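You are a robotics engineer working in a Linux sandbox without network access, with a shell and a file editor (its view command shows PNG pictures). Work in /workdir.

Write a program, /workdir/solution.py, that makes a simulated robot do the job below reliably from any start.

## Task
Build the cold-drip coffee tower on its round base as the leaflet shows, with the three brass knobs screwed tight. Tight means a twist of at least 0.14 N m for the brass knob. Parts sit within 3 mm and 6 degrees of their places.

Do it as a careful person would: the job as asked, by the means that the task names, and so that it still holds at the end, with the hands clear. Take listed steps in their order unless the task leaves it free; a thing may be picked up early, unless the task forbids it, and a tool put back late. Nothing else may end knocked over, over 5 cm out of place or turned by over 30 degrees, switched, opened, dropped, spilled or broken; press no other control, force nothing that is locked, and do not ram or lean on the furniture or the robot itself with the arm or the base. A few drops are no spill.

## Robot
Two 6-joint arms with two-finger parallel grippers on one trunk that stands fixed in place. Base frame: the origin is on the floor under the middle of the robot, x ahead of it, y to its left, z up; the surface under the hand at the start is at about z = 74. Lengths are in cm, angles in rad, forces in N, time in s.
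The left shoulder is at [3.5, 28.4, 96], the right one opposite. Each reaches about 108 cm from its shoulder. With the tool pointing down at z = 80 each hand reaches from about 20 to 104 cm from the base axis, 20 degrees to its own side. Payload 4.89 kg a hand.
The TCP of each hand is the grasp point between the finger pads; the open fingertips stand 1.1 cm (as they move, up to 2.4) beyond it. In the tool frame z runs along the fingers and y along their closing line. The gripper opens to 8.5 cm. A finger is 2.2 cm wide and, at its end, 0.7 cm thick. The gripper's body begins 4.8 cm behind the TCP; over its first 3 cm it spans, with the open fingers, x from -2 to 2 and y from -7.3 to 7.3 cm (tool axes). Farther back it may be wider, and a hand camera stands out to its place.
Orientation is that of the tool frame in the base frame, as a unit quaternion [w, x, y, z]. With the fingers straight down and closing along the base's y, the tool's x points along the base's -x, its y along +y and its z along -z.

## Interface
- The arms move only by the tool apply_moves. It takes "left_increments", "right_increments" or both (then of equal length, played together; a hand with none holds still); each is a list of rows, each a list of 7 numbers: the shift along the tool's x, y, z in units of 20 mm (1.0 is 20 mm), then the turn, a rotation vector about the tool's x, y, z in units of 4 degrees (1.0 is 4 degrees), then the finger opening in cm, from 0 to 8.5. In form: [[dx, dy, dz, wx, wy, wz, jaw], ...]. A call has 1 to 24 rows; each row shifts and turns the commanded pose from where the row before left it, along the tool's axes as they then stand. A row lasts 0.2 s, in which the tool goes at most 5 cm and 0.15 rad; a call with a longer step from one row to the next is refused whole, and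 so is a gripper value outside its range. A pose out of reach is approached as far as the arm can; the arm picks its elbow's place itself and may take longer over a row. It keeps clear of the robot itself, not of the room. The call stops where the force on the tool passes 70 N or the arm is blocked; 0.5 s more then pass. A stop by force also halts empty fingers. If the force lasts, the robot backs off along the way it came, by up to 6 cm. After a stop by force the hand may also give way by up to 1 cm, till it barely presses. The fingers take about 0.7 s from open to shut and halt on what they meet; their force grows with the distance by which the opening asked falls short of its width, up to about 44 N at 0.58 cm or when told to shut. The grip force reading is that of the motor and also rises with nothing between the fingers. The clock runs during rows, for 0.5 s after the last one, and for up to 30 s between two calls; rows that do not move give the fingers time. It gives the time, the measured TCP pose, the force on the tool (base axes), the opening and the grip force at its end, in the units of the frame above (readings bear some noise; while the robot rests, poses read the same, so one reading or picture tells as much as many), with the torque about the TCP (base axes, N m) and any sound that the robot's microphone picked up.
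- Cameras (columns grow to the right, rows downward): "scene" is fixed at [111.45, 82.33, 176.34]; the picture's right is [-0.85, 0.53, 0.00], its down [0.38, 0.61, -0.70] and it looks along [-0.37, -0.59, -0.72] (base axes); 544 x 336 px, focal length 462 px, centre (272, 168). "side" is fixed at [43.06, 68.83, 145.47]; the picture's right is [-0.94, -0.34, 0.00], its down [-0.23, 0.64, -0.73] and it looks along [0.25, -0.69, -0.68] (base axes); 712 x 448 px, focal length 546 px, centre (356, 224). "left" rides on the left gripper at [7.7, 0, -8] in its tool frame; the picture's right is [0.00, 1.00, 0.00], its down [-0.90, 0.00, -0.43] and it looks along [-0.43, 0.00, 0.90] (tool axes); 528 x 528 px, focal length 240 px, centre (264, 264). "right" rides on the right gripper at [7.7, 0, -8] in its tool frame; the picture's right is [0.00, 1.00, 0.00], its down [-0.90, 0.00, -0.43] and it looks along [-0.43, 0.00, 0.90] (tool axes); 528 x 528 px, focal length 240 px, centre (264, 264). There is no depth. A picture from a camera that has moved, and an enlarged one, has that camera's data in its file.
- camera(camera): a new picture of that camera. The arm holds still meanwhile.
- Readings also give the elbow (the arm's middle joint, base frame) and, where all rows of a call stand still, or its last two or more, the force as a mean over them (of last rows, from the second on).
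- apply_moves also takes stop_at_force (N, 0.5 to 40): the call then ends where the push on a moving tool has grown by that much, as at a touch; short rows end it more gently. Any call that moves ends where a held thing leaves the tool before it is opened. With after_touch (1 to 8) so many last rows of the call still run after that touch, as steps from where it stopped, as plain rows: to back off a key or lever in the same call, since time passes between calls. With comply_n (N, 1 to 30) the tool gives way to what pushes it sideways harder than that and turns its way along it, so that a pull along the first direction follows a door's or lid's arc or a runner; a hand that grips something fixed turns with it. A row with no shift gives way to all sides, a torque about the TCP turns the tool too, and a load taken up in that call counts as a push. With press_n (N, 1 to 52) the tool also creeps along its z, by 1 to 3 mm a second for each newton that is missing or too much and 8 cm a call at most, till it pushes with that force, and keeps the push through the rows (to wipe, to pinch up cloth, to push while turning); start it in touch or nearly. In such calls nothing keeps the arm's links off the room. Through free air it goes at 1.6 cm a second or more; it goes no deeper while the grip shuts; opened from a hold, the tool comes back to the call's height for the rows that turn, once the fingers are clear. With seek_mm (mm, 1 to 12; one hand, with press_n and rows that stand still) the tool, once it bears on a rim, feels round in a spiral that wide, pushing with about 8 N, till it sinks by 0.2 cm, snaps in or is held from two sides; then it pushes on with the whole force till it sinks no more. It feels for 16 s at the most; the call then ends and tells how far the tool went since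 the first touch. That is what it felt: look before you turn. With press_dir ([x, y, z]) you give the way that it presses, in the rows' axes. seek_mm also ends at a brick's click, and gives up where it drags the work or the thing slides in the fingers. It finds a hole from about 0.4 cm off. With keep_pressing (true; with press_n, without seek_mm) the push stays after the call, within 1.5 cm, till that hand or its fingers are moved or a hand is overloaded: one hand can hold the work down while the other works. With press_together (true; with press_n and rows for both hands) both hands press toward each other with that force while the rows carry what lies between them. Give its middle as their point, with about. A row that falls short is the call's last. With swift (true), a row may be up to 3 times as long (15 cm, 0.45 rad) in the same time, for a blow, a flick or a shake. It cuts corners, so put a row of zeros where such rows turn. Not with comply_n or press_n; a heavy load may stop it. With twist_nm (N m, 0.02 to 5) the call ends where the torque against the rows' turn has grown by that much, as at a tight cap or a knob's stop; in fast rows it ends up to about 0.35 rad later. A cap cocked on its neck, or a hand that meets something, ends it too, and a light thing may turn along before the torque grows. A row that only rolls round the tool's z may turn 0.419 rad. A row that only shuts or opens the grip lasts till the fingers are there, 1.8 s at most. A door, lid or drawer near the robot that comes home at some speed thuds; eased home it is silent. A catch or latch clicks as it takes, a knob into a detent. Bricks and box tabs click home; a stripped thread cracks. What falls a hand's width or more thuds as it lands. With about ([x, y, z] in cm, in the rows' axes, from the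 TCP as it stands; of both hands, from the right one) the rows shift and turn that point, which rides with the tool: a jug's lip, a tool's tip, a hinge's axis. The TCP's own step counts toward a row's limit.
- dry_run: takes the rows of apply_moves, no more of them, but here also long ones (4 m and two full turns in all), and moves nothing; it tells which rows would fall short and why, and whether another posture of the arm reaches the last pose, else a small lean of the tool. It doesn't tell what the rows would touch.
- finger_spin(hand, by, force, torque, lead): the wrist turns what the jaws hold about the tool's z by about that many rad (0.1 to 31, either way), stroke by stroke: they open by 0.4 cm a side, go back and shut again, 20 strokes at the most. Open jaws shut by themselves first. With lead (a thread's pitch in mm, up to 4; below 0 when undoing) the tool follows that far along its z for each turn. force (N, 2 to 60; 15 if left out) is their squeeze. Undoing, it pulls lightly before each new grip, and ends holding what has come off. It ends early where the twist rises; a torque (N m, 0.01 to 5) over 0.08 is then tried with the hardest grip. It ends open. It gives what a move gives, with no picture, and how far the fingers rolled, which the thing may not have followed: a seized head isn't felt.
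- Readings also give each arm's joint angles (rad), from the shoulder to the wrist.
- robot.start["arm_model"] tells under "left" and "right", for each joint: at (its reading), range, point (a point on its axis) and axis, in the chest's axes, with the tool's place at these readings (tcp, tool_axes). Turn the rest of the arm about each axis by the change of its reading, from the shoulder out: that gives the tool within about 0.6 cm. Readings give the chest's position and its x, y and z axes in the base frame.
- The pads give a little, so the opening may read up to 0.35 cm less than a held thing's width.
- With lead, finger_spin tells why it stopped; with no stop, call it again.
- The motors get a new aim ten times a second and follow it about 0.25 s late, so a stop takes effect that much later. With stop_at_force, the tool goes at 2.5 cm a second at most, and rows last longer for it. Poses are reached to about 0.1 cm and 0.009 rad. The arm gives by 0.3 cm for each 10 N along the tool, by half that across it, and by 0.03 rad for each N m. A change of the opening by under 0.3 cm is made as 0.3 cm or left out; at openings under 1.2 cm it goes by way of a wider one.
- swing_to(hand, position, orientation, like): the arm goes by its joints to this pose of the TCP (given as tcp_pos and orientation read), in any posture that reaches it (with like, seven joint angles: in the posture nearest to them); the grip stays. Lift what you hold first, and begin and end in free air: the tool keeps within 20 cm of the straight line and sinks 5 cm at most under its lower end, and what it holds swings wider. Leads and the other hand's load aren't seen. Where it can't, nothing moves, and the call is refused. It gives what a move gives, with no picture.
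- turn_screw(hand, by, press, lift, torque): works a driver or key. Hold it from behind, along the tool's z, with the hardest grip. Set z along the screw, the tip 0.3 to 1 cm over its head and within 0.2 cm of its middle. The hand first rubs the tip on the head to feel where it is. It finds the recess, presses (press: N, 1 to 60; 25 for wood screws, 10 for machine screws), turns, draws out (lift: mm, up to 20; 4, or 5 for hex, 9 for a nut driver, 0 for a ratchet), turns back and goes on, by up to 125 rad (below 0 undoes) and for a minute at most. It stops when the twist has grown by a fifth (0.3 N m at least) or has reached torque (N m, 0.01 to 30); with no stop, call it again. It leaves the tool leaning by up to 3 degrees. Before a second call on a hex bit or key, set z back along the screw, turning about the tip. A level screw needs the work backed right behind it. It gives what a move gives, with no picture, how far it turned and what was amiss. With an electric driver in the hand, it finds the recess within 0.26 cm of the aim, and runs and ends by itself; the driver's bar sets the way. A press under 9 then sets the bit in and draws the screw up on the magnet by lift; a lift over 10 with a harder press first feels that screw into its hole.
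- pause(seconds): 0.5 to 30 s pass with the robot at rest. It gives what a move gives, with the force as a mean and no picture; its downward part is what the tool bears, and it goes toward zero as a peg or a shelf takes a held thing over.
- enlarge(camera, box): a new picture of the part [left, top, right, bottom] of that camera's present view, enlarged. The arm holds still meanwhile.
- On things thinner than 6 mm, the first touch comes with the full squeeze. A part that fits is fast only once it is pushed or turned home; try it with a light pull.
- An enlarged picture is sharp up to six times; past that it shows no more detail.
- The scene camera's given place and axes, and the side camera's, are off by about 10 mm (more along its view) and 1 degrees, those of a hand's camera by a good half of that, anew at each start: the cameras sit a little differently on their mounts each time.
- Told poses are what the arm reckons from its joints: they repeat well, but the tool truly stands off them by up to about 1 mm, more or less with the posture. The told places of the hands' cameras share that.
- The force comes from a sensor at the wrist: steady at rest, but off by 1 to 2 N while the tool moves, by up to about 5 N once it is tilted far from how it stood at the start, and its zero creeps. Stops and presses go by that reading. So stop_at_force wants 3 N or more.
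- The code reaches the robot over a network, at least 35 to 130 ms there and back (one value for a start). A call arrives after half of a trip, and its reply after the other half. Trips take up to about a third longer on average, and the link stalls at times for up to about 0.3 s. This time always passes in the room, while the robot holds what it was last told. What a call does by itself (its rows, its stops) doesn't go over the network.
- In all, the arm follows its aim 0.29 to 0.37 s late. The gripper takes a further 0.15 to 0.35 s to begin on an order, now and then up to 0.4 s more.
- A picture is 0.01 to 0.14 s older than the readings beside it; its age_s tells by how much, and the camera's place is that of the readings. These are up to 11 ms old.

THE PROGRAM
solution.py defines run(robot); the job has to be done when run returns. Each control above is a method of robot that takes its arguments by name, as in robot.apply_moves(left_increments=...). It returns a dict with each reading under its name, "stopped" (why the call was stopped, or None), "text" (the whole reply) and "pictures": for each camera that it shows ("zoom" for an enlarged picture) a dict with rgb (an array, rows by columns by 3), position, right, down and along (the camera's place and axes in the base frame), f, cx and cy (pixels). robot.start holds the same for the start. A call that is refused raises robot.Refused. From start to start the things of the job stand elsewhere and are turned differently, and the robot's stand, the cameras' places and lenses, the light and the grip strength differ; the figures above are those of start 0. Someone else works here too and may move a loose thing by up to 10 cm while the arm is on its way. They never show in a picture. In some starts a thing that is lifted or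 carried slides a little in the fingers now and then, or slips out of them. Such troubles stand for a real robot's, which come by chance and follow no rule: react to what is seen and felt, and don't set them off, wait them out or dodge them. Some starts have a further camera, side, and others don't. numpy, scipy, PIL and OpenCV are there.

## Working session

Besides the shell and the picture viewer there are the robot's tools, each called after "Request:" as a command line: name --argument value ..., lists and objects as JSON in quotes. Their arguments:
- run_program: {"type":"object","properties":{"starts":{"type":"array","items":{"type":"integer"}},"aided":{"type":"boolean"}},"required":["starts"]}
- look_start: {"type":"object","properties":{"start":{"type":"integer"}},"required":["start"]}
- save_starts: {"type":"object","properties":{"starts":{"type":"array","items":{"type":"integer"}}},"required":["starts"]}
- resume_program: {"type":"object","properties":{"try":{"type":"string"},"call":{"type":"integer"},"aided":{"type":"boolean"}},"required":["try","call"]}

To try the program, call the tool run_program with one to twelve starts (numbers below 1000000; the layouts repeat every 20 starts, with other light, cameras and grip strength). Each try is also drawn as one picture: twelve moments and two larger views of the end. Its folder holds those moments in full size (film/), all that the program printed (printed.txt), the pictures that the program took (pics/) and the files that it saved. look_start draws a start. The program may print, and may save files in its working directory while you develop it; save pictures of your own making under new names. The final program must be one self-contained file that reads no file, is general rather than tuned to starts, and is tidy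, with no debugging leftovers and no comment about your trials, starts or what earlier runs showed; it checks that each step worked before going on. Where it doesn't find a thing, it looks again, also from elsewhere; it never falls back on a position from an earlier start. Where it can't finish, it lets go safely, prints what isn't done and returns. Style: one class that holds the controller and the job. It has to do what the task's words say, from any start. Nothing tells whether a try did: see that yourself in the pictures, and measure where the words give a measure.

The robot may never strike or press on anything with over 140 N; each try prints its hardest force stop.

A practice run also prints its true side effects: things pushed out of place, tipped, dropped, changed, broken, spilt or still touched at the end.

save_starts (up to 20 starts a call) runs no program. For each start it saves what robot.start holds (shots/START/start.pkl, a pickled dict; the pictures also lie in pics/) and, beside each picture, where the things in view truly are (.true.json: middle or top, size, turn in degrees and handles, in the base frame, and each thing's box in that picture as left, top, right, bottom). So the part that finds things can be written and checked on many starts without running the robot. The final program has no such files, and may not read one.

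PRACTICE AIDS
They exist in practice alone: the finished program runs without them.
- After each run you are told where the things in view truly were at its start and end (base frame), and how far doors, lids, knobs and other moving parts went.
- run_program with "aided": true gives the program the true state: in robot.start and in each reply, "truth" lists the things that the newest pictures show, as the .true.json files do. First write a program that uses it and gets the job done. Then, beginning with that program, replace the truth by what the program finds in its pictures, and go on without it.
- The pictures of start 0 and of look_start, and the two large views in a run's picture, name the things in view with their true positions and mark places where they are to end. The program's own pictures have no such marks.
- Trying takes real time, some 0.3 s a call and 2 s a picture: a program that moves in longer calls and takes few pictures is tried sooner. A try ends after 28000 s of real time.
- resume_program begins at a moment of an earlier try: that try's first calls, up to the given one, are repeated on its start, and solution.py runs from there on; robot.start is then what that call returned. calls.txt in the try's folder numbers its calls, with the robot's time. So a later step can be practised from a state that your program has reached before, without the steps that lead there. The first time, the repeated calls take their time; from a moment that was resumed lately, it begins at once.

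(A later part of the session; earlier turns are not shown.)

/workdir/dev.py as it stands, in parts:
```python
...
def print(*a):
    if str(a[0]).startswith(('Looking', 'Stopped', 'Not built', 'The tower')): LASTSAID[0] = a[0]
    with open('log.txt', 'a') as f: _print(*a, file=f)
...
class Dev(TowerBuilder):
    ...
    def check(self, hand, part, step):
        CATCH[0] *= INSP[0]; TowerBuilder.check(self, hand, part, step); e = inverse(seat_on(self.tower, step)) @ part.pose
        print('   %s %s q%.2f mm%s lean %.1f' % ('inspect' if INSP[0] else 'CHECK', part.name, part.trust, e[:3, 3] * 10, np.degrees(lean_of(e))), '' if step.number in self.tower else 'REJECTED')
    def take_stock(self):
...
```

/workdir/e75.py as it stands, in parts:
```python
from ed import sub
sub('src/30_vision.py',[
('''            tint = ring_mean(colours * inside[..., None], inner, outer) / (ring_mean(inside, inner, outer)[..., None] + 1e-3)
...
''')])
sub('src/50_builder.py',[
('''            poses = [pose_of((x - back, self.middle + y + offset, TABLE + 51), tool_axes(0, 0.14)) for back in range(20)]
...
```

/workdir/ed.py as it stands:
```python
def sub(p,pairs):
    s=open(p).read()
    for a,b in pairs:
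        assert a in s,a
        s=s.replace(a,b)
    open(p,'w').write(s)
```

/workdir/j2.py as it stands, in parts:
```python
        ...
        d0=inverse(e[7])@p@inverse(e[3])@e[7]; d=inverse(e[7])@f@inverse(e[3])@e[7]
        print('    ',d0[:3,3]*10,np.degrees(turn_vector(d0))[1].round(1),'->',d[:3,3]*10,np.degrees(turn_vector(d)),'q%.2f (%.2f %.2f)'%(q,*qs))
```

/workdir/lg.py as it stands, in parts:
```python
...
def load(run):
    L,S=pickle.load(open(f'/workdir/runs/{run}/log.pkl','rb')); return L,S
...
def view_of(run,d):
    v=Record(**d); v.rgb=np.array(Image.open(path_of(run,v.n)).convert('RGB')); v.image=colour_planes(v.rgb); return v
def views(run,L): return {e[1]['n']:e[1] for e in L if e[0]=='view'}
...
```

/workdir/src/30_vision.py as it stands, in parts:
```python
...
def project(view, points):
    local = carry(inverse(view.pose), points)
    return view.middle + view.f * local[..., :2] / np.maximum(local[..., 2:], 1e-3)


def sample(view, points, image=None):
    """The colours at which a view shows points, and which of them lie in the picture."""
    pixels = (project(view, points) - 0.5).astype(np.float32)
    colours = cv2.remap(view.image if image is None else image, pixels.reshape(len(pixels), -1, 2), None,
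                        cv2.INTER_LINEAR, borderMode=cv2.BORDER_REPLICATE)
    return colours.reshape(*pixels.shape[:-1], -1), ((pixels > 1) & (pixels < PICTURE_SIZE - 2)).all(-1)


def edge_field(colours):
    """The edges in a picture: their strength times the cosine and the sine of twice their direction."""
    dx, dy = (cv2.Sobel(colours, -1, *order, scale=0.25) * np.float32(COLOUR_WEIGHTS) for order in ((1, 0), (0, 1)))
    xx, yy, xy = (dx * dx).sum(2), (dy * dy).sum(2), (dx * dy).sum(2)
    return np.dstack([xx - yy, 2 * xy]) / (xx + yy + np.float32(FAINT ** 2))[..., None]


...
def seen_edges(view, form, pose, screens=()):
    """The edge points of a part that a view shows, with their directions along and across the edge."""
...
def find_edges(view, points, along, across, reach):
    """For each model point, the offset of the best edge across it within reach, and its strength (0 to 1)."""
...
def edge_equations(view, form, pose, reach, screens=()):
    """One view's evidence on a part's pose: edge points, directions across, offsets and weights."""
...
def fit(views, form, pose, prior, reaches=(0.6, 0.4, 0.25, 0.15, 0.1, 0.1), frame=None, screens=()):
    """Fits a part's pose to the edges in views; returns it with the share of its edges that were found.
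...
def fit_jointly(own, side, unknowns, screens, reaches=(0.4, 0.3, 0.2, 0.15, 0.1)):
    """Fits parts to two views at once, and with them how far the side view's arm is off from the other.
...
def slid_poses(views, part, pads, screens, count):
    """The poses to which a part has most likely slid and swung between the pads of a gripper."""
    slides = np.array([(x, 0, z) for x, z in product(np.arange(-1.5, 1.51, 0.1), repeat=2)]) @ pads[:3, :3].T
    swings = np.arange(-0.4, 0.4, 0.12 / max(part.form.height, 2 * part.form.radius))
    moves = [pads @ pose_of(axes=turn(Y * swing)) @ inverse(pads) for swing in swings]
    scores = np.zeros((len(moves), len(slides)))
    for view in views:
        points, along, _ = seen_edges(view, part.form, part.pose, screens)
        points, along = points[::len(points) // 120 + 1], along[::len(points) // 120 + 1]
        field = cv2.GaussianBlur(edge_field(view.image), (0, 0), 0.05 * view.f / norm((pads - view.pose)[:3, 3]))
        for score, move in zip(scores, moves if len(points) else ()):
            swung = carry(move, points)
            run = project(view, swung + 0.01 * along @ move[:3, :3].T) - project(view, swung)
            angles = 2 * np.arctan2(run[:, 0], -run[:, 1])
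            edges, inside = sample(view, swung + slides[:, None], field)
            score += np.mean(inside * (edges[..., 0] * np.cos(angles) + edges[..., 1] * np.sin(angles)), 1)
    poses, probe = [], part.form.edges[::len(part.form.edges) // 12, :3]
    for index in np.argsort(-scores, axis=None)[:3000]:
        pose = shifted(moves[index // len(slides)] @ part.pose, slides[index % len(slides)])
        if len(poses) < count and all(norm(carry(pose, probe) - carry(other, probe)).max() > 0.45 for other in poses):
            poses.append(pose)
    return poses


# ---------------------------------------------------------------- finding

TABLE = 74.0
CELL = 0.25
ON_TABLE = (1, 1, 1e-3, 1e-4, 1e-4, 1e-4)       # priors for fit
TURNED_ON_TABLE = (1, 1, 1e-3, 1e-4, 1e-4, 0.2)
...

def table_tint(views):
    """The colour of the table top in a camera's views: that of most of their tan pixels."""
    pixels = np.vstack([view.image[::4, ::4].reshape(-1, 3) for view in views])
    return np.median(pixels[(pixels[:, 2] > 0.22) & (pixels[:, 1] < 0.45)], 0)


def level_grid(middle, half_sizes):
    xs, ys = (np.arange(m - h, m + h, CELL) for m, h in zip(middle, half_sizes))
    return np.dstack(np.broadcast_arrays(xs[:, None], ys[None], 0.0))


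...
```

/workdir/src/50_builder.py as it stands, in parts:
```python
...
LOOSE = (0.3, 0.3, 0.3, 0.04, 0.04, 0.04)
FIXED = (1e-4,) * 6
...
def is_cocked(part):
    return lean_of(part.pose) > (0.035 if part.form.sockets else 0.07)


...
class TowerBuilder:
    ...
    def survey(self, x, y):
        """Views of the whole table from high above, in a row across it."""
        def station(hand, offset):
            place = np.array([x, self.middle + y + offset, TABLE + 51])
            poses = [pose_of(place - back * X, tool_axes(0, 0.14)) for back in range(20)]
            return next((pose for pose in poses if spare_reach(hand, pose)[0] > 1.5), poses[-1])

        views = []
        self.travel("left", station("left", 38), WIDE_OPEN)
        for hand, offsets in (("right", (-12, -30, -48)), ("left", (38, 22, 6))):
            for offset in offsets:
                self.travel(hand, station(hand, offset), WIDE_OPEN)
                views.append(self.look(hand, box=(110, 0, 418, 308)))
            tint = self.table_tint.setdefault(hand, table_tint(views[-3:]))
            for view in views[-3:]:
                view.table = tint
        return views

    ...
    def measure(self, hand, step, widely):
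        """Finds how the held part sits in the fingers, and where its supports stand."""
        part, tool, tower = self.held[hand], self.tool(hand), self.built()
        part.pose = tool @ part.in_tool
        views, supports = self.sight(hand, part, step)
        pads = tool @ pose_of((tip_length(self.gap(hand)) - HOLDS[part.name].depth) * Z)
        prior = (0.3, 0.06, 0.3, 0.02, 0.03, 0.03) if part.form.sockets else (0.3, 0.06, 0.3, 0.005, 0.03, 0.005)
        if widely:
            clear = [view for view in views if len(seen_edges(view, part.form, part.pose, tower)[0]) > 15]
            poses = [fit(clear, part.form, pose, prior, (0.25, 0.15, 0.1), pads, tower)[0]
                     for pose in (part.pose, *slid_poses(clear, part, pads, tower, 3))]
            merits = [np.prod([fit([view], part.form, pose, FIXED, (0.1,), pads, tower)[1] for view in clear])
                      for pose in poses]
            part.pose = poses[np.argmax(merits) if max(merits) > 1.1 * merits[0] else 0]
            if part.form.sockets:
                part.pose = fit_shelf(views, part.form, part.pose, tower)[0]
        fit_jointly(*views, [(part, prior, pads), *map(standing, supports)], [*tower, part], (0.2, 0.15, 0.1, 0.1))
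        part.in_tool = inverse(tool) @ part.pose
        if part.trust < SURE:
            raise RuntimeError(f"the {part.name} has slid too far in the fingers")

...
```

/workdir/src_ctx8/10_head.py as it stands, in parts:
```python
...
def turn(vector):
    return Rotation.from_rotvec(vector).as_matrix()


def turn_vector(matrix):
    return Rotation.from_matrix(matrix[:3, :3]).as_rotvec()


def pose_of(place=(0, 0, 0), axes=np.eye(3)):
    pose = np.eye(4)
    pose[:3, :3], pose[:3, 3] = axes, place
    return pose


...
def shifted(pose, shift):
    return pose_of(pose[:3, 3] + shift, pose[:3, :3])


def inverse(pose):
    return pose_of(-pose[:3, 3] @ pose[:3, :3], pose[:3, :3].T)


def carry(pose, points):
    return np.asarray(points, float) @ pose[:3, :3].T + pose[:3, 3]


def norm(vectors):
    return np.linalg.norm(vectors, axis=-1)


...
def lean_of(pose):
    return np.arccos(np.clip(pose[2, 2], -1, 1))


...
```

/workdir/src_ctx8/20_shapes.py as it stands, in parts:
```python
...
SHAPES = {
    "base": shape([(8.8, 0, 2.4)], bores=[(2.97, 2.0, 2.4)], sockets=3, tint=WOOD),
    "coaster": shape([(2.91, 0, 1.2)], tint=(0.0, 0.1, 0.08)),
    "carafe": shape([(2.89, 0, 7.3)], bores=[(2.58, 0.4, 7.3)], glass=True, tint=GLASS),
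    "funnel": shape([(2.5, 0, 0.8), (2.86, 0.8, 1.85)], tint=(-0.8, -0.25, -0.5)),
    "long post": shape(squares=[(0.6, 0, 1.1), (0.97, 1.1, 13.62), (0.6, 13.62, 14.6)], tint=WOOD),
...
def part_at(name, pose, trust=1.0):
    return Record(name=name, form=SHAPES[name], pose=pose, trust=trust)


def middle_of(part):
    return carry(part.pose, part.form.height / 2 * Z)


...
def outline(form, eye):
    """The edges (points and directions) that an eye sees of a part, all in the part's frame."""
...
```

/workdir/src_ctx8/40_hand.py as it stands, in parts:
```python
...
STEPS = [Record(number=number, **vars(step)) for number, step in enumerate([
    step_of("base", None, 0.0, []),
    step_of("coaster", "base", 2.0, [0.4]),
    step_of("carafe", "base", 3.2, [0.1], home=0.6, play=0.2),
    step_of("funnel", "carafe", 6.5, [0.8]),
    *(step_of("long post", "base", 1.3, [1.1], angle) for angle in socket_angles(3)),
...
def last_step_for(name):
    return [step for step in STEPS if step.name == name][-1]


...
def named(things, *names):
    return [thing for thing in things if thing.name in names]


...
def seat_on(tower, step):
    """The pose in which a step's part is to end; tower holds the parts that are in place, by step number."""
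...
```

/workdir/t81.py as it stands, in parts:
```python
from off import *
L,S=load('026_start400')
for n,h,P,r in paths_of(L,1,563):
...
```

```bash
cd /workdir && python3 - <<'E'
from ed import sub
sub('src/30_vision.py',[
('''def table_tint(views):
    """The colour of the table top in a camera's views: that of most of their tan pixels."""
    pixels = np.vstack([view.image[::4, ::4].reshape(-1, 3) for view in views])
    return np.median(pixels[(pixels[:, 2] > 0.22) & (pixels[:, 1] < 0.45)], 0)
''','''def table_tint(views, grid):
    """The colour that most of the table top has in a camera's views."""
    samples = [sample(view, grid + TABLE * Z) for view in views]
    return np.median(np.vstack([colours[inside] for colours, inside in samples]), 0)
'''),
('''    slides = np.array([(x, 0, z) for x, z in product(np.arange(-1.5, 1.51, 0.1), repeat=2)]) @ pads[:3, :3].T
''','''    slides = np.array([(x, 0, z) for x, z in product(np.arange(-1.5, 1.51, 0.1), repeat=2)]) @ pads[:3, :3].T
    slides = slides[slides[:, 2] < 0.45]
'''),
('''

# ---------------------------------------------------------------- finding

''','''

def best_matched(views, form, poses, screens):
    """The first of poses, unless the edges in views clearly speak for another."""
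    merits = np.ones(len(poses))
    for view in views:
        found = [edge_equations(view, form, pose, 0.1, screens)[2:] for pose in poses]
        least = max(len(found[0][0]), 12)
        merits *= [weights @ (np.abs(offsets) < 0.07) / max(len(offsets), least) for offsets, weights in found]
    return poses[merits.argmax() if merits.max() > 1.1 * merits[0] else 0]


# ---------------------------------------------------------------- finding

''')])
sub('src/50_builder.py',[
("table_tint(views[-3:]))","table_tint(views[-3:], level_grid((72, self.middle), (18, 50))))"),
('''            merits = [np.prod([fit([view], part.form, pose, FIXED, (0.1,), pads, tower)[1] for view in clear])
                      for pose in poses]
            part.pose = poses[np.argmax(merits) if max(merits) > 1.1 * merits[0] else 0]
''','''            part.pose = best_matched(clear, part.form, poses, tower)
'''),
])
E
grep -a -B3 "SLID" runs/027_start411/log.txt | cut -c1-130 | head; grep -ah "SLID" runs/02[3-7]*/log.txt | sed 's/ *SLID hand //' | sort | cut -c1-70 | awk '{printf "%s; ", $0} NR%2==0{print ""}' | head -60
```

```text
      gap 2.00 F[0.0, -0.5, 0.0]
      joint base [139, 140] q0.78 d[ 0.27 -0.16 -0.19] r[ 0. -0.  0.] 
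      joint long post [139, 140] q0.83 d[ 0.33 -0.25  0.08] r[-0.1 -0.1 -0. ] 0.77
    SLID hand long post q0.83 mm[ -0.6  -0.3 -12.7] r[ 0.  -0.5  0. ]
--
      over seat 1.30 CAUGHT long post
      joint base [166, 167] q0.80 d[ 0.09 -0.05  0.  ] r[ 0. -0. -0.] 
      joint long post [166, 167] q0.72 d[ 0.38 -0.26  0.  ] r[-0.1 -0.2 -0. ] 0.76
    SLID hand long post q0.72 mm[ -0.1  -0.3 -14.9] r[-0.   0.1  0. ]
--
brew cylinder q0.63 mm[ 0.9  0.1 -2.8] r[ 0.2 -0.   0. ]; brew cylinder q0.64 mm[ 1.9  0.5 -1.6] r[0.1 0.3 0. ]; 
brew cylinder q0.64 mm[ 2.   0.5 -2.7] r[0.2 0.  0. ]; brew cylinder q0.65 mm[ 1.2  0.2 -2.6] r[-0.   0.3  0. ]; 
brew cylinder q0.66 mm[ 0.4  0.2 -2.6] r[0.1 0.  0. ]; brew cylinder q0.66 mm[ 2.   0.5 -1.8] r[-0.1  0.3  0. ]; 
brew cylinder q0.66 mm[ 2.3 -0.3 -2.2] r[-0.3  0.5 -0. ]; brew cylinder q0.66 mm[-0.7  0.6 -2.8] r[-0.1 -0.2  0. ]; 
brew cylinder q0.67 mm[ 0.9  1.  -2.9] r[ 0.5 -0.4  0. ]; brew cylinder q0.68 mm[ 0.8  0.3 -1.2] r[-0.3 -5.4 -0. ]; 
brew cylinder q0.68 mm[ 0.9 -0.5 -2.6] r[-0.1 -0.3 -0. ]; brew cylinder q0.72 mm[ 0.4 -0.  -0.3] r[ 0.1 -4.7  0. ]; 
carafe q0.68 mm[ 1.5 -0.2 -2.5] r[ 0.  -0.1 -0. ]; coaster q0.88 mm[ 2.4  1.5 -1.8] r[-0.   0.4  0. ]; 
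flask lid q0.70 mm[ 1.7 -0.  -1.3] r[ 0.1  2.1 -0. ]; flask lid q0.72 mm[-0.2  0.4 -2.6] r[-0.1  1.2  0. ]; 
flask lid q0.73 mm[ 2.8 -0.5 -2.2] r[ 0.   1.6 -0. ]; flask lid q0.77 mm[-0.2 -0.2  0.7] r[ 0.  -2.8 -0. ]; 
flask lid q0.80 mm[ 0.8  0.  -0.7] r[-0.   2.2  0. ]; flask lid q0.81 mm[ 0.2  0.2 -0.6] r[ 0.   2.1 -0. ]; 
flask lid q0.84 mm[ 0.7  0.2 -2.3] r[0.  2.8 0. ]; flask lid q0.89 mm[-0.4 -0.3  1. ] r[ 0. -9.  0.]; 
flask q0.63 mm[0.5 0.4 4. ] r[ 0.1 -0.2  0. ]; flask q0.64 mm[ 0.3  0.4 -1.8] r[-0.8 -2.7 -0. ]; 
flask q0.66 mm[ 1.5 -0.5 -2.3] r[ 0.1 -0.3 -0. ]; funnel q0.69 mm[ 0.6 -0.6  1.2] r[-0.   2.5 -0. ]; 
funnel q0.74 mm[ 1.3  1.2 -1.9] r[-0.  -0.5  0. ]; funnel q0.85 mm[ 1.1  0.1 -7. ] r[ 0.1 -0.5  0. ]; 
knob q0.78 mm[ 2.   0.4 -2.5] r[ 0.  12.3  0. ]; knob q0.80 mm[ 1.2 -0.4 -1.8] r[-0. -5. -0.]; 
knob q0.82 mm[ 2.2  0.4 -2. ] r[ 0. -0.  0.]; knob q0.84 mm[ 0.4 -0.1 -1.7] r[ 0.   6.3 -0. ]; 
knob q0.84 mm[ 0.5  0.4 -1.1] r[0.  3.5 0. ]; knob q0.84 mm[ 2.2  0.1 -3.2] r[-0. -8.  0.]; 
knob q0.84 mm[-0.4  0.3 -3.9] r[-0.   3.4  0. ]; knob q0.86 mm[ 1.4 -0.2 -2. ] r[-0.  -4.5 -0. ]; 
knob q0.86 mm[3.7 0.1 2.9] r[  0.  -20.6   0. ]; knob q0.87 mm[ 0.2  0.6 -1.2] r[-0.  -2.1 -0. ]; 
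knob q0.87 mm[ 0.5  0.2 -2.2] r[ 0.  -4.7  0. ]; knob q0.89 mm[ 0.2 -0.3 -2.6] r[ 0.  -1.5  0. ]; 
knob q0.89 mm[ 0.9  0.  -1.4] r[-0. -2. -0.]; knob q0.89 mm[ 0.9  0.7 -1.6] r[0.  3.3 0. ]; 
knob q0.89 mm[ 2.   0.3 -1.6] r[ 0.  -1.7  0. ]; knob q0.90 mm[ 0.9 -0.1 -2.4] r[-0.   0.4 -0. ]; 
knob q0.90 mm[ 1.  -0.2 -4.5] r[-0.  -1.4 -0. ]; knob q0.90 mm[ 1.3  0.1 -2.1] r[0.  3.3 0. ]; 
knob q0.90 mm[ 1.3  0.2 -1.8] r[0.  3.8 0. ]; knob q0.90 mm[ 1.7 -0.  -3. ] r[ 0.   3.4 -0. ]; 
knob q0.90 mm[ 1.8 -0.  -2.3] r[-0.   0.6 -0. ]; knob q0.90 mm[ 2.4  0.3 -2.1] r[0.  0.8 0. ]; 
knob q0.92 mm[ 0.1  0.3 -2.4] r[-0.  -5.2 -0. ]; knob q0.94 mm[ 1.  -0.5 -2.4] r[-0.  -1.6 -0. ]; 
knob q0.94 mm[-1.1  0.  -1.2] r[-0.   3.5 -0. ]; long post q0.45 mm[ -0.9  -0.1 -10.3] r[-0.   7.3 -0. ]; 
long post q0.61 mm[ -0.1  -0.2 -11. ] r[ 0.1  0.  -0. ]; long post q0.61 mm[ 0.6  0.  -1.7] r[-0.1 -2.2 -0. ]; 
long post q0.64 mm[ -2.4  -0.2 -14.9] r[-0.   2.8 -0. ]; long post q0.72 mm[ -0.1  -0.3 -14.9] r[-0.   0.1  0. ]; 
long post q0.75 mm[  0.2  -0.3 -13.6] r[-0.  -0.6  0. ]; long post q0.77 mm[ 2.4 -0.2 -1.1] r[ 0.   0.3 -0. ]; 
long post q0.79 mm[ 1.5  0.9 -2.1] r[0.  0.2 0. ]; long post q0.83 mm[ -0.6  -0.3 -12.7] r[ 0.  -0.5  0. ]; 
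long post q0.84 mm[ 0.6 -0.1 -2.7] r[-0.1 -0.3  0. ]; long post q0.85 mm[ 1.   0.9 -2.8] r[-0.  -0.1  0.1]; 
long post q0.85 mm[ 1.  -0.2 -2.8] r[-0.2  0.2  0. ]; long post q0.88 mm[ 1.6 -0.  -3.6] r[-0.2 -0.1  0.1]; 
long post q0.91 mm[-0.6  0.3  2.5] r[-0.   0.3 -0.1]; long post q0.94 mm[ 1.3  0.3 -3.1] r[ 0.   0.4 -0. ]; 
middle shelf q0.75 mm[-0.8  1.4 -0.8] r[ 0.2  7.4 -0.3]; middle shelf q0.95 mm[-3.6 -0.8  6.1] r[-0.7 -1.1  4.8]; 
middle shelf q0.96 mm[-0.4 -0.3  3. ] r[0.1 0.4 0. ]; middle shelf q0.96 mm[-0.8 -0.7  0.3] r[0.1 0.2 2.9]; 
middle shelf q0.96 mm[-1.9 -1.4  1.9] r[-0.1 -0.   2.8]; middle shelf q0.97 mm[-0.1 -0.2 -0.3] r[ 0.5 -2.5  0. ]; 
short post q0.82 mm[ 0.1  0.3 -0.1] r[-0.  -3.7  0.1]; short post q0.82 mm[ 1.6 -0.1 -3. ] r[-0.  -0.5  0. ]; 
short post q0.82 mm[ 2.   0.7 -2.1] r[ 0.1 -0.5  0. ]; short post q0.82 mm[1.3 0.4 1.1] r[-0.  -4.6  0.1]; 
short post q0.83 mm[ 1.4 -0.3 -2.7] r[-0.1 -0.1 -0. ]; short post q0.83 mm[-0.1 -0.4 -3.3] r[ 0.   0.3 -0. ]; 
short post q0.86 mm[ 0.1 -0.  -3.4] r[-0.2 -0.4  0. ]; short post q0.86 mm[-2.4  0.1 -3.1] r[ 0.1  1.  -0.1]; 
short post q0.86 mm[-3.2 -0.2 -3.6] r[-0.   1.2  0.1]; short post q0.87 mm[ 0.4 -0.2 -2.5] r[-0.3 -0.2  0.1]; 
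short post q0.87 mm[ 1.  -0.  -2.8] r[ 0.1 -0.2  0. ]; short post q0.87 mm[-2.7  0.2 -3.7] r[0.  1.1 0. ]; 
short post q0.87 mm[-2.9 -0.4 -3.5] r[ 0.   1.2 -0.1]; short post q0.87 mm[-4.6 -0.5 -3.3] r[ 0.1  1.3 -0.1]; 
short post q0.88 mm[ 1.3 -0.4 -2.5] r[-0.  -0.2 -0. ]; short post q0.88 mm[ 1.9 -0.3 -2.1] r[-0.2  0.1 -0. ]; 
short post q0.88 mm[2.1 0.1 2.5] r[-0.  -0.2  0.1]; short post q0.89 mm[-3.2 -0.1 -3.8] r[0. 1. 0.]; 
short post q0.90 mm[-2.8  0.  -2.6] r[0.  1.1 0. ]; short post q0.90 mm[-3.3  0.1 -3.9] r[0.  0.8 0.1]; 
short post q0.91 mm[ 2.2  0.2 -2.6] r[0.1 0.2 0.1]; short post q0.91 mm[-2.4 -0.  -4.2] r[0. 1. 0.]; 
short post q0.91 mm[-3.5 -0.1 -3.3] r[0.  0.8 0. ]; short post q0.92 mm[ 0.9 -0.5  5.4] r[-0.1  0.3 -0. ]; 
short post q0.92 mm[ 1.9  0.3 -2.8] r[ 0.  -0.5  0. ]; short post q0.92 mm[-0.3  0.2 -3.2] r[ 0.  -0.1 -0. ]; 
short post q0.93 mm[ 1.7 -0.1 -1.9] r[ 0.1  0.6 -0.1]; short post q0.93 mm[ 2.2 -0.3 -2.3] r[-0.1  0.  -0. ]; 
short post q0.94 mm[-0.3 -0.   2.8] r[-0.  -0.1 -0. ]; shower disk q0.57 mm[-1.7  0.1  1.9] r[-0.  -0.5 -0. ]; 
top shelf q0.95 mm[0.2 0.  0.1] r[ 0.  -5.4 -0. ]; top shelf q0.97 mm[0.2 0.1 0.1] r[ 0.2 -2.8 -0.1]; 
valve stem q0.74 mm[-4.6  0.   5.2] r[ 0.   1.4 -0. ]; 
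```

```bash
cd /workdir && cat > t99.py <<'E'
from off import *
import sys
np.set_printoptions(precision=1,suppress=True,linewidth=200)
rng=np.random.default_rng(1); bad=0; n=0
for d in sorted(glob.glob('runs/'+sys.argv[1])):
    run=d[5:]; L,S=load(run); V=views(run,L)
    F=[e for e in L if e[0]=='fit' and len(e[1])==2 and e[5] is not None and e[5][1]==0.06]
    last=-99
    for e in F:
        k=e[1][0]['n']; first=k-last>12; last=k
        if not first or SHAPES[e[2]].sockets: continue
        if run.endswith('411') and k>140: break
        vs=[view_of(run,v) for v in e[1]]; tower=[part_at(*t) for t in e[8]]; form=SHAPES[e[2]]; pads=e[7]; true=e[4][0]
        if run.endswith('411') and k==139: true=shifted(true,-1.27*Z)
        for trial in range(2):
            s,r=(np.array([rng.uniform(-.3,.3),0,rng.uniform(0,1.0)]),rng.uniform(-.1,.1)) if trial else (np.array([0.1,0,-0.2]),0)
            part=part_at(e[2],pads@pose_of(-s,turn(Y*r))@inverse(pads)@true)
            clear=[v for v in vs if len(seen_edges(v,form,part.pose,tower)[0])>15]
            poses=[fit(clear,form,p,e[5],(0.25,0.15,0.1),pads,tower)[0] for p in (part.pose,*slid_poses(clear,part,pads,tower,3))]
            p=fit(vs,form,best_matched(clear,form,poses,tower),e[5],(0.2,0.15,0.1,0.1),pads,tower)[0]
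            err=(p-true)[:3,3]*10; n+=1
            if norm(err)>1.2 or k==139: bad+=1; print(run[-3:],k,e[2],'slide',s*10,'%.0f'%np.degrees(r),'err',err,flush=True)
    load.cache_clear()
print(bad,n)
E
python3 t99.py '026_start40[0-3]' > /tmp/a.txt & python3 t99.py '027_start41[0-3]' > /tmp/b.txt; wait; cat /tmp/a.txt /tmp/b.txt
```

```text
400 440 knob slide [-2.8  0.   5.3] -0 err [ 0.7 -4.  -0.9]
401 784 valve stem slide [ 1.  0. -2.] 0 err [ 0.1 -0.2 -1.6]
401 784 valve stem slide [2.2 0.  6.3] 4 err [ 0.2 -0.2 -1.6]
401 816 flask lid slide [-0.9  0.   5.4] -3 err [-0.8 -0.4  1. ]
402 603 knob slide [ 1.  0. -2.] 0 err [ 0.  -3.8 -1.1]
402 744 flask lid slide [ 1.  0. -2.] 0 err [-0.7 -0.5  1.1]
402 744 flask lid slide [2.  0.  3.9] 5 err [-0.8 -0.5  1.2]
403 639 valve stem slide [ 1.  0. -2.] 0 err [ 0.3 -0.2 -1.5]
8 144
410 67 carafe slide [2.7 0.  3.1] -1 err [-1.  -0.1  2.3]
410 475 knob slide [-2.6  0.   6.4] 4 err [ 0.1  1.4 -0.8]
410 632 flask lid slide [ 1.  0. -2.] 0 err [-1.  -0.6  1.3]
411 139 long post slide [ 1.  0. -2.] 0 err [-0.4  0.2 -1.1]
411 139 long post slide [1.3 0.  8.4] -2 err [-0.4  0.2 -1.1]
413 139 long post slide [ 1.  0. -2.] 0 err [-0.2  0.2  0.3]
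413 139 long post slide [2.8 0.  7.7] 3 err [-0.2  0.2  0.8]
413 534 knob slide [0.8 0.  6.9] 0 err [ 0.7  2.6 -0.8]
413 628 flask lid slide [-0.8  0.   6.4] -1 err [-2.  -1.2  2.9]
9 116
```

```bash
cd /workdir && cat > t100.py <<'E'
from off import *
np.set_printoptions(precision=2,suppress=True,linewidth=200)
for run,k,s,r in (('026_start400',440,[-.28,0,.53],0),('026_start402',603,[.1,0,-.2],0),('027_start413',534,[.08,0,.69],0)):
    L,S=load(run)
    e=[e for e in L if e[0]=='fit' and len(e[1])==2 and e[5] is not None and e[5][1]==0.06 and e[1][0]['n']==k][0]
    vs=[view_of(run,v) for v in e[1]]; tower=[part_at(*t) for t in e[8]]; form=SHAPES[e[2]]; pads=e[7]; true=e[4][0]
    part=part_at(e[2],pads@pose_of(-np.array(s),turn(Y*r))@inverse(pads)@true)
    clear=[v for v in vs if len(seen_edges(v,form,part.pose,tower)[0])>15]
    poses=[fit(clear,form,p,e[5],(0.25,0.15,0.1),pads,tower)[0] for p in (part.pose,*slid_poses(clear,part,pads,tower,3))]
    print(run,k,len(clear))
    for p in [true]+poses:
        f=[edge_equations(v,form,p,0.1,tower)[2:] for v in vs]
        print('  ',(p-true)[:3,3]*10,'%.1f'%np.degrees(norm(turn_vector(p@inverse(true)))),[(len(o),round(float(w@(abs(o)<.07)),1)) for o,w in f], 'lean %.1f'%np.degrees(lean_of(p)))
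E
python3 t100.py; python3 lg.py 026_start402 603 604; grep -a -A12 "joint knob \[603" runs/026_start402/log.txt | cut -c1-120
```

```text
026_start400 440 2
   [0. 0. 0.] 0.0 [(41, 39.1), (26, 19.5)] lean 0.1
   [-0.35  2.16  3.69] 0.3 [(56, 53.9), (20, 3.8)] lean 0.4
   [-0.05  0.05 -0.07] 0.8 [(41, 39.1), (26, 20.5)] lean 0.7
   [-0.38  2.19  1.24] 12.6 [(45, 34.7), (25, 17.4)] lean 12.6
   [ 0.33 -1.54 -3.18] 22.9 [(43, 31.2), (47, 23.5)] lean 23.0
026_start402 603 2
   [0. 0. 0.] 0.0 [(49, 48.2), (30, 21.1)] lean 0.5
   [ 0.04 -0.55 -0.85] 0.0 [(51, 50.2), (31, 13.3)] lean 0.5
   [-0.01  0.17  0.08] 0.7 [(49, 48.2), (30, 21.0)] lean 0.2
   [ 0.01 -3.74 -1.06] 11.1 [(51, 46.9), (30, 23.0)] lean 11.6
   [-0.    3.44  1.47] 18.6 [(48, 35.7), (28, 13.0)] lean 18.1
027_start413 534 2
   [0. 0. 0.] 0.0 [(53, 47.6), (33, 23.2)] lean 0.2
   [-0.1   0.28  6.47] 0.0 [(49, 20.1), (32, 11.3)] lean 0.2
   [-0.38 -0.73  0.61] 4.1 [(51, 42.3), (33, 27.1)] lean 4.3
   [ 0.47  1.78 -0.65] 7.9 [(52, 50.4), (35, 27.3)] lean 7.7
   [ 0.98  3.1  -3.71] 0.8 [(57, 51.4), (40, 18.3)] lean 1.0
      joint knob [603, 604] q0.88 d[-0.05  0.06  0.1 ] r[-0.1 -0.  -0. ] 0.94
         hand knob q0.88 mm[-0.1 -0.3 -1. ] r[-0.  -0.2  0. ]
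      joint top shelf [606, 607] q0.93 d[-0.07 -0.13 -0.05] r[-0. -0. -0.] 
      joint knob [606, 607] q0.88 d[-0.22 -0.03 -0.35] r[-0.1 -0.  -0. ] 0.94
         hand knob q0.88 mm[-0.  -0.2  0.4] r[-0.  -0.1  0. ]
      over seat 0.59 
   #626 apply_ {'twist_nm': 0.1} z103.98 F[0.3, -0.5, -0.2] gap2.09 stopped in row 4 ( stopped in row 4 (left hand): the
   #630 finger {'hand': 'left', 'by': 12.0, 'force': 15.0, 'torque': 0.2, 'lead': 1.0} z104.03 F[0.3, 0.1, 0.2] gap3.27 
      joint top shelf [633, 634] q0.91 d[ 0.38 -0.41 -0.05] r[-0.  -0.   0.2] 
      joint knob [633, 634] q0.89 d[ 0.55 -0.84  0.11] r[ 0.1 -0.4  0. ] 0.92
   CHECK knob q0.89 mm[-0.14  0.13  0.13] lean 0.0 
== knob #634 t1184 cpu113 left grade 15.7 pick [62.3 52.6 76.7] lean [-0.  0.] yaw 20 goal [ 71.2   5.9 101.2] axis [-0.
      fit knob [637] q0.92 d[0.29 0.05 0.  ] r[0. 0. 0.]
```

```bash
cd /workdir && python3 - <<'E'
from ed import sub
sub('src/30_vision.py',[("    merits = np.ones(len(poses))\n","    merits = np.array([1 - 0.7 * norm(turn_vector(pose @ inverse(poses[0]))) for pose in poses])\n")])
E
cat > t101.py <<'E'
from off import *
import sys
np.set_printoptions(precision=1,suppress=True,linewidth=200)
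def own_support(views,part,rivals,things):
    found=[]
    for view in views:
        points,_,offsets,weights=edge_equations(view,part.form,part.pose,0.1,things)
        others=np.vstack([carry(r.pose,outline(r.form,carry(inverse(r.pose),view.pose[:3,3]))[0]) for r in rivals])
        found.extend((weights*(abs(offsets)<0.07))[cdist(points,others).min(1,initial=1.0)>0.25])
    return sum(found)/(len(found)+5)
for d in sorted(glob.glob('runs/'+sys.argv[1])):
    run=d[5:]; L,S=load(run); V=views(run,L)
    F=[e for e in L if e[0]=='fit' and len(e[1])==2 and e[5]==LOOSE and not np.allclose(e[7][:3,3],e[3][:3,3])]
    done=set()
    for e in F:
        vs=[view_of(run,v) for v in e[1]]; tower=[part_at(*t) for t in e[8]]; part=part_at(e[2],e[4][0]); step=last_step_for(e[2])
        print('P',e[2].replace(' ','_'),'%.2f %.2f'%(e[4][1],own_support(vs,part,tower,tower)),run[-3:],vs[0].n)
        if step.number<20 and e[2] not in done and STEPS[step.number+1].name in ('carafe','funnel','brew cylinder','basket','shower disk','valve stem','flask lid'):
            done.add(e[2]); nxt=STEPS[step.number+1]; T=tower+[part]
            ab=part_at(nxt.name,seat_on(dict(enumerate(T)),nxt)); seat=ab.pose; sup=named(T,nxt.support,nxt.guide)
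            fit_jointly(*vs,[(ab,LOOSE,pose_of(middle_of(ab))),*map(standing,sup)],T+[ab])
            err=inverse(seat)@ab.pose; ok=norm(err[:2,3])<nxt.play and abs(err[2,3])<.28 and not is_cocked(ab)
            print('A',nxt.name.replace(' ','_'),'%.2f %.2f'%(ab.trust,own_support(vs,ab,T,T)),run[-3:],vs[0].n,ok)
    load.cache_clear()
E
python3 t101.py '026_start*' > /tmp/a.txt & python3 t101.py '027_start*' > /tmp/b.txt; wait; cat /tmp/a.txt /tmp/b.txt | python3 -c "
import sys,collections
D=collections.defaultdict(list)
for l in sys.stdin:
    w=l.split(); D[w[1],w[0]].append((float(w[2]),float(w[3]),w[4],w[5],w[-1]))
for k in sorted(D):
    v=sorted(D[k],key=lambda x:x[1],reverse=k[1]=='A'); print(k,len(v),'q %.2f-%.2f'%(min(x[0] for x in v),max(x[0] for x in v)),[x[:3]+(x[4][:3],) for x in v[:4]])
"
```

```text
('basket', 'A') 16 q 0.32-0.45 [(0.45, 0.45, '415', 'Tru'), (0.44, 0.41, '404', 'Tru'), (0.42, 0.4, '400', 'Tru'), (0.4, 0.39, '402', 'Tru')]
('basket', 'P') 35 q 0.69-0.88 [(0.72, 0.57, '409', '463'), (0.69, 0.6, '406', '367'), (0.7, 0.61, '408', '608'), (0.71, 0.62, '408', '639')]
('brew_cylinder', 'A') 17 q 0.21-0.31 [(0.31, 0.3, '415', 'Tru'), (0.31, 0.29, '401', 'Tru'), (0.3, 0.29, '402', 'Tru'), (0.28, 0.28, '407', 'Tru')]
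('brew_cylinder', 'P') 35 q 0.66-0.81 [(0.66, 0.67, '414', '379'), (0.68, 0.68, '414', '332'), (0.71, 0.7, '404', '287'), (0.71, 0.7, '410', '368')]
('carafe', 'A') 18 q 0.56-0.62 [(0.62, 0.36, '401', 'Tru'), (0.6, 0.35, '410', 'Tru'), (0.62, 0.34, '416', 'Tru'), (0.61, 0.33, '400', 'Tru')]
('carafe', 'P') 38 q 0.58-0.84 [(0.63, 0.56, '409', '270'), (0.61, 0.56, '412', '179'), (0.68, 0.59, '410', '179'), (0.61, 0.6, '408', '414')]
('coaster', 'P') 41 q 0.68-0.98 [(0.68, 0.65, '414', '196'), (0.71, 0.67, '406', '178'), (0.72, 0.67, '407', '208'), (0.71, 0.67, '408', '412')]
('flask', 'P') 14 q 0.64-0.70 [(0.64, 0.69, '404', '635'), (0.67, 0.71, '402', '702'), (0.65, 0.71, '408', '941'), (0.66, 0.71, '410', '589')]
('flask_lid', 'A') 14 q 0.31-0.40 [(0.4, 0.3, '416', 'Tru'), (0.39, 0.29, '415', 'Tru'), (0.4, 0.28, '401', 'Tru'), (0.39, 0.27, '403', 'Tru')]
('flask_lid', 'P') 14 q 0.73-0.86 [(0.73, 0.64, '415', '713'), (0.78, 0.69, '404', '698'), (0.79, 0.7, '413', '643'), (0.81, 0.72, '405', '800')]
('funnel', 'A') 18 q 0.40-0.50 [(0.5, 0.36, '400', 'Tru'), (0.47, 0.32, '401', 'Tru'), (0.49, 0.32, '406', 'Tru'), (0.45, 0.32, '412', 'Tru')]
('funnel', 'P') 38 q 0.68-0.87 [(0.68, 0.6, '410', '181'), (0.7, 0.62, '405', '272'), (0.7, 0.64, '411', '427'), (0.73, 0.65, '406', '182')]
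('knob', 'P') 42 q 0.83-0.94 [(0.83, 0.77, '402', '590'), (0.84, 0.79, '404', '511'), (0.84, 0.81, '408', '830'), (0.84, 0.81, '410', '461')]
('long_post', 'P') 108 q 0.20-0.96 [(0.2, 0.2, '414', '204'), (0.8, 0.79, '405', '278'), (0.81, 0.8, '402', '291'), (0.83, 0.81, '402', '256')]
('middle_shelf', 'P') 17 q 0.92-0.96 [(0.92, 0.91, '408', '450'), (0.93, 0.93, '406', '218'), (0.94, 0.93, '413', '220'), (0.94, 0.94, '402', '323')]
('short_post', 'P') 100 q 0.75-0.93 [(0.75, 0.75, '410', '378'), (0.78, 0.76, '406', '375'), (0.78, 0.77, '413', '380'), (0.78, 0.78, '404', '428')]
('shower_disk', 'A') 16 q 0.46-0.60 [(0.6, 0.45, '404', 'Tru'), (0.59, 0.42, '409', 'Tru'), (0.58, 0.41, '413', 'Tru'), (0.58, 0.4, '402', 'Tru')]
('shower_disk', 'P') 34 q 0.40-0.94 [(0.4, 0.15, '414', '520'), (0.54, 0.34, '414', '446'), (0.85, 0.83, '404', '336'), (0.88, 0.85, '404', '422')]
('top_shelf', 'P') 14 q 0.94-0.97 [(0.94, 0.93, '405', '507'), (0.94, 0.93, '406', '413'), (0.94, 0.93, '408', '729'), (0.94, 0.93, '410', '413')]
('valve_stem', 'A') 14 q 0.17-0.26 [(0.26, 0.25, '403', 'Tru'), (0.25, 0.24, '415', 'Tru'), (0.26, 0.23, '400', 'Tru'), (0.25, 0.23, '412', 'Tru')]
('valve_stem', 'P') 14 q 0.63-0.72 [(0.63, 0.62, '406', '628'), (0.64, 0.63, '408', '973'), (0.65, 0.64, '403', '659'), (0.65, 0.64, '412', '644')]
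```

```bash
cd /workdir && cat > t101.py <<'E'
from off import *
import sys
np.set_printoptions(precision=1,suppress=True,linewidth=200)
def measures(views,part,things):
    A,B,C,D=[],[],[],[]
    for view in views:
        points,along,across=seen_edges(view,part.form,part.pose,things)
        if not len(points): continue
        offsets,weights,inside=find_edges(view,points,along,across,0.1)
        o2,w2,_=find_edges(view,points,along,across,0.3)
        others=np.vstack([carry(r.pose,outline(r.form,carry(inverse(r.pose),view.pose[:3,3]))[0]) for r in things])
        keep=inside&(cdist(points,others).min(1,initial=1.0)>0.25)
        run=project(view,points+0.01*along)-project(view,points); ang=2*np.arctan2(run[:,0],-run[:,1])
        e=sample(view,(points+offsets[:,None]*across)[None],edge_field(view.image))[0][0]
        coh=(e[:,0]*np.cos(ang)+e[:,1]*np.sin(ang))/np.maximum(norm(e),1e-6)
        m=weights*(abs(offsets)<0.07)
        A.extend(m[keep]); B.extend((m*(coh>0.9))[keep]); C.extend((w2*(abs(o2)<0.07))[keep]); D.extend(((abs(offsets)<0.07)*(coh>0.9)*(weights>0.15))[keep])
    return ' '.join('%.2f'%(sum(f)/(len(f)+5)) for f in (A,B,C,D))
for d in sorted(sum((glob.glob('runs/'+a) for a in sys.argv[1:]),[])):
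    run=d[5:]; L,S=load(run); V=views(run,L)
    F=[e for e in L if e[0]=='fit' and len(e[1])==2 and e[5]==LOOSE and not np.allclose(e[7][:3,3],e[3][:3,3])]
    done=set()
    for e in F:
        if e[2] in ('long post','short post','middle shelf','top shelf') : continue
        vs=[view_of(run,v) for v in e[1]]; tower=[part_at(*t) for t in e[8]]; part=part_at(e[2],e[4][0]); step=last_step_for(e[2])
        print('P',e[2].replace(' ','_'),run[-3:]+':%d'%vs[0].n,measures(vs,part,tower))
        if run>'026' and step.number<20 and e[2] not in done and STEPS[step.number+1].name in ('carafe','funnel','brew cylinder','basket','shower disk','valve stem','flask lid'):
            done.add(e[2]); nxt=STEPS[step.number+1]; T=tower+[part]
            ab=part_at(nxt.name,seat_on(dict(enumerate(T)),nxt)); seat=ab.pose; sup=named(T,nxt.support,nxt.guide)
            fit_jointly(*vs,[(ab,LOOSE,pose_of(middle_of(ab))),*map(standing,sup)],T+[ab])
            print('A',nxt.name.replace(' ','_'),run[-3:],measures(vs,ab,T))
    load.cache_clear()
E
cat > t102.py <<'E'
import sys,collections,numpy as np
D=collections.defaultdict(list)
for l in sys.stdin:
    w=l.split()
    if w[0] in 'AP' and w[2] not in('414:520','414:446'): D[w[1],w[0]].append(([float(x) for x in w[3:]],w[2]))
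for k in sorted(D):
    v=np.array([x[0] for x in D[k]]); s=np.sort(v,0)[::-1 if k[1]=='A' else 1]
    print(k,len(v),' | '.join(str(c) for c in s[:3].T), D[k][v[:,1].argmin()][1] if k[1]=='P' else '')
E
python3 t101.py '026_start*' '023_*' '024_*' > /tmp/a.txt & python3 t101.py '027_start*' '025_*' > /tmp/b.txt; wait; cat /tmp/a.txt /tmp/b.txt | python3 t102.py
```

```text
('basket', 'A') 16 [0.45 0.41 0.4 ] | [0.24 0.23 0.22] | [0.37 0.34 0.33] | [0.34 0.33 0.33] 
('basket', 'P') 88 [0.52 0.57 0.6 ] | [0.44 0.48 0.49] | [0.42 0.5  0.51] | [0.64 0.65 0.65] 312:382
('brew_cylinder', 'P') 90 [0.58 0.67 0.68] | [0.42 0.55 0.55] | [0.54 0.61 0.62] | [0.48 0.62 0.62] 316:526
('carafe', 'A') 18 [0.36 0.35 0.34] | [0.15 0.15 0.15] | [0.27 0.27 0.26] | [0.21 0.21 0.2 ] 
('carafe', 'P') 76 [0.54 0.54 0.55] | [0.44 0.45 0.46] | [0.41 0.41 0.45] | [0.5  0.54 0.54] 312:185
('coaster', 'P') 83 [0.52 0.55 0.61] | [0.29 0.32 0.35] | [0.46 0.49 0.5 ] | [0.3  0.35 0.38] 315:235
('flask', 'P') 34 [0.64 0.64 0.65] | [0.49 0.5  0.5 ] | [0.58 0.58 0.59] | [0.6  0.6  0.61] 314:804
('flask_lid', 'A') 14 [0.3  0.29 0.28] | [0.14 0.13 0.13] | [0.26 0.25 0.24] | [0.21 0.2  0.19] 
('flask_lid', 'P') 19 [0.64 0.69 0.7 ] | [0.5  0.56 0.57] | [0.56 0.62 0.64] | [0.55 0.61 0.62] 415:713
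('funnel', 'A') 18 [0.36 0.32 0.32] | [0.17 0.17 0.16] | [0.31 0.27 0.27] | [0.22 0.21 0.21] 
('funnel', 'P') 75 [0.6  0.62 0.62] | [0.52 0.55 0.56] | [0.58 0.6  0.6 ] | [0.55 0.58 0.58] 410:181
('knob', 'P') 75 [0.77 0.77 0.79] | [0.54 0.57 0.58] | [0.68 0.7  0.7 ] | [0.58 0.61 0.61] 315:618
('shower_disk', 'A') 16 [0.45 0.42 0.41] | [0.23 0.2  0.19] | [0.34 0.34 0.3 ] | [0.25 0.25 0.23] 
('shower_disk', 'P') 85 [0.82 0.83 0.84] | [0.78 0.78 0.79] | [0.83 0.84 0.85] | [0.85 0.87 0.9 ] 302:640
('valve_stem', 'A') 14 [0.25 0.24 0.23] | [0.08 0.08 0.05] | [0.24 0.21 0.2 ] | [0.13 0.11 0.09] 
('valve_stem', 'P') 24 [0.61 0.62 0.62] | [0.46 0.46 0.46] | [0.59 0.59 0.61] | [0.52 0.52 0.53] 313:670
```

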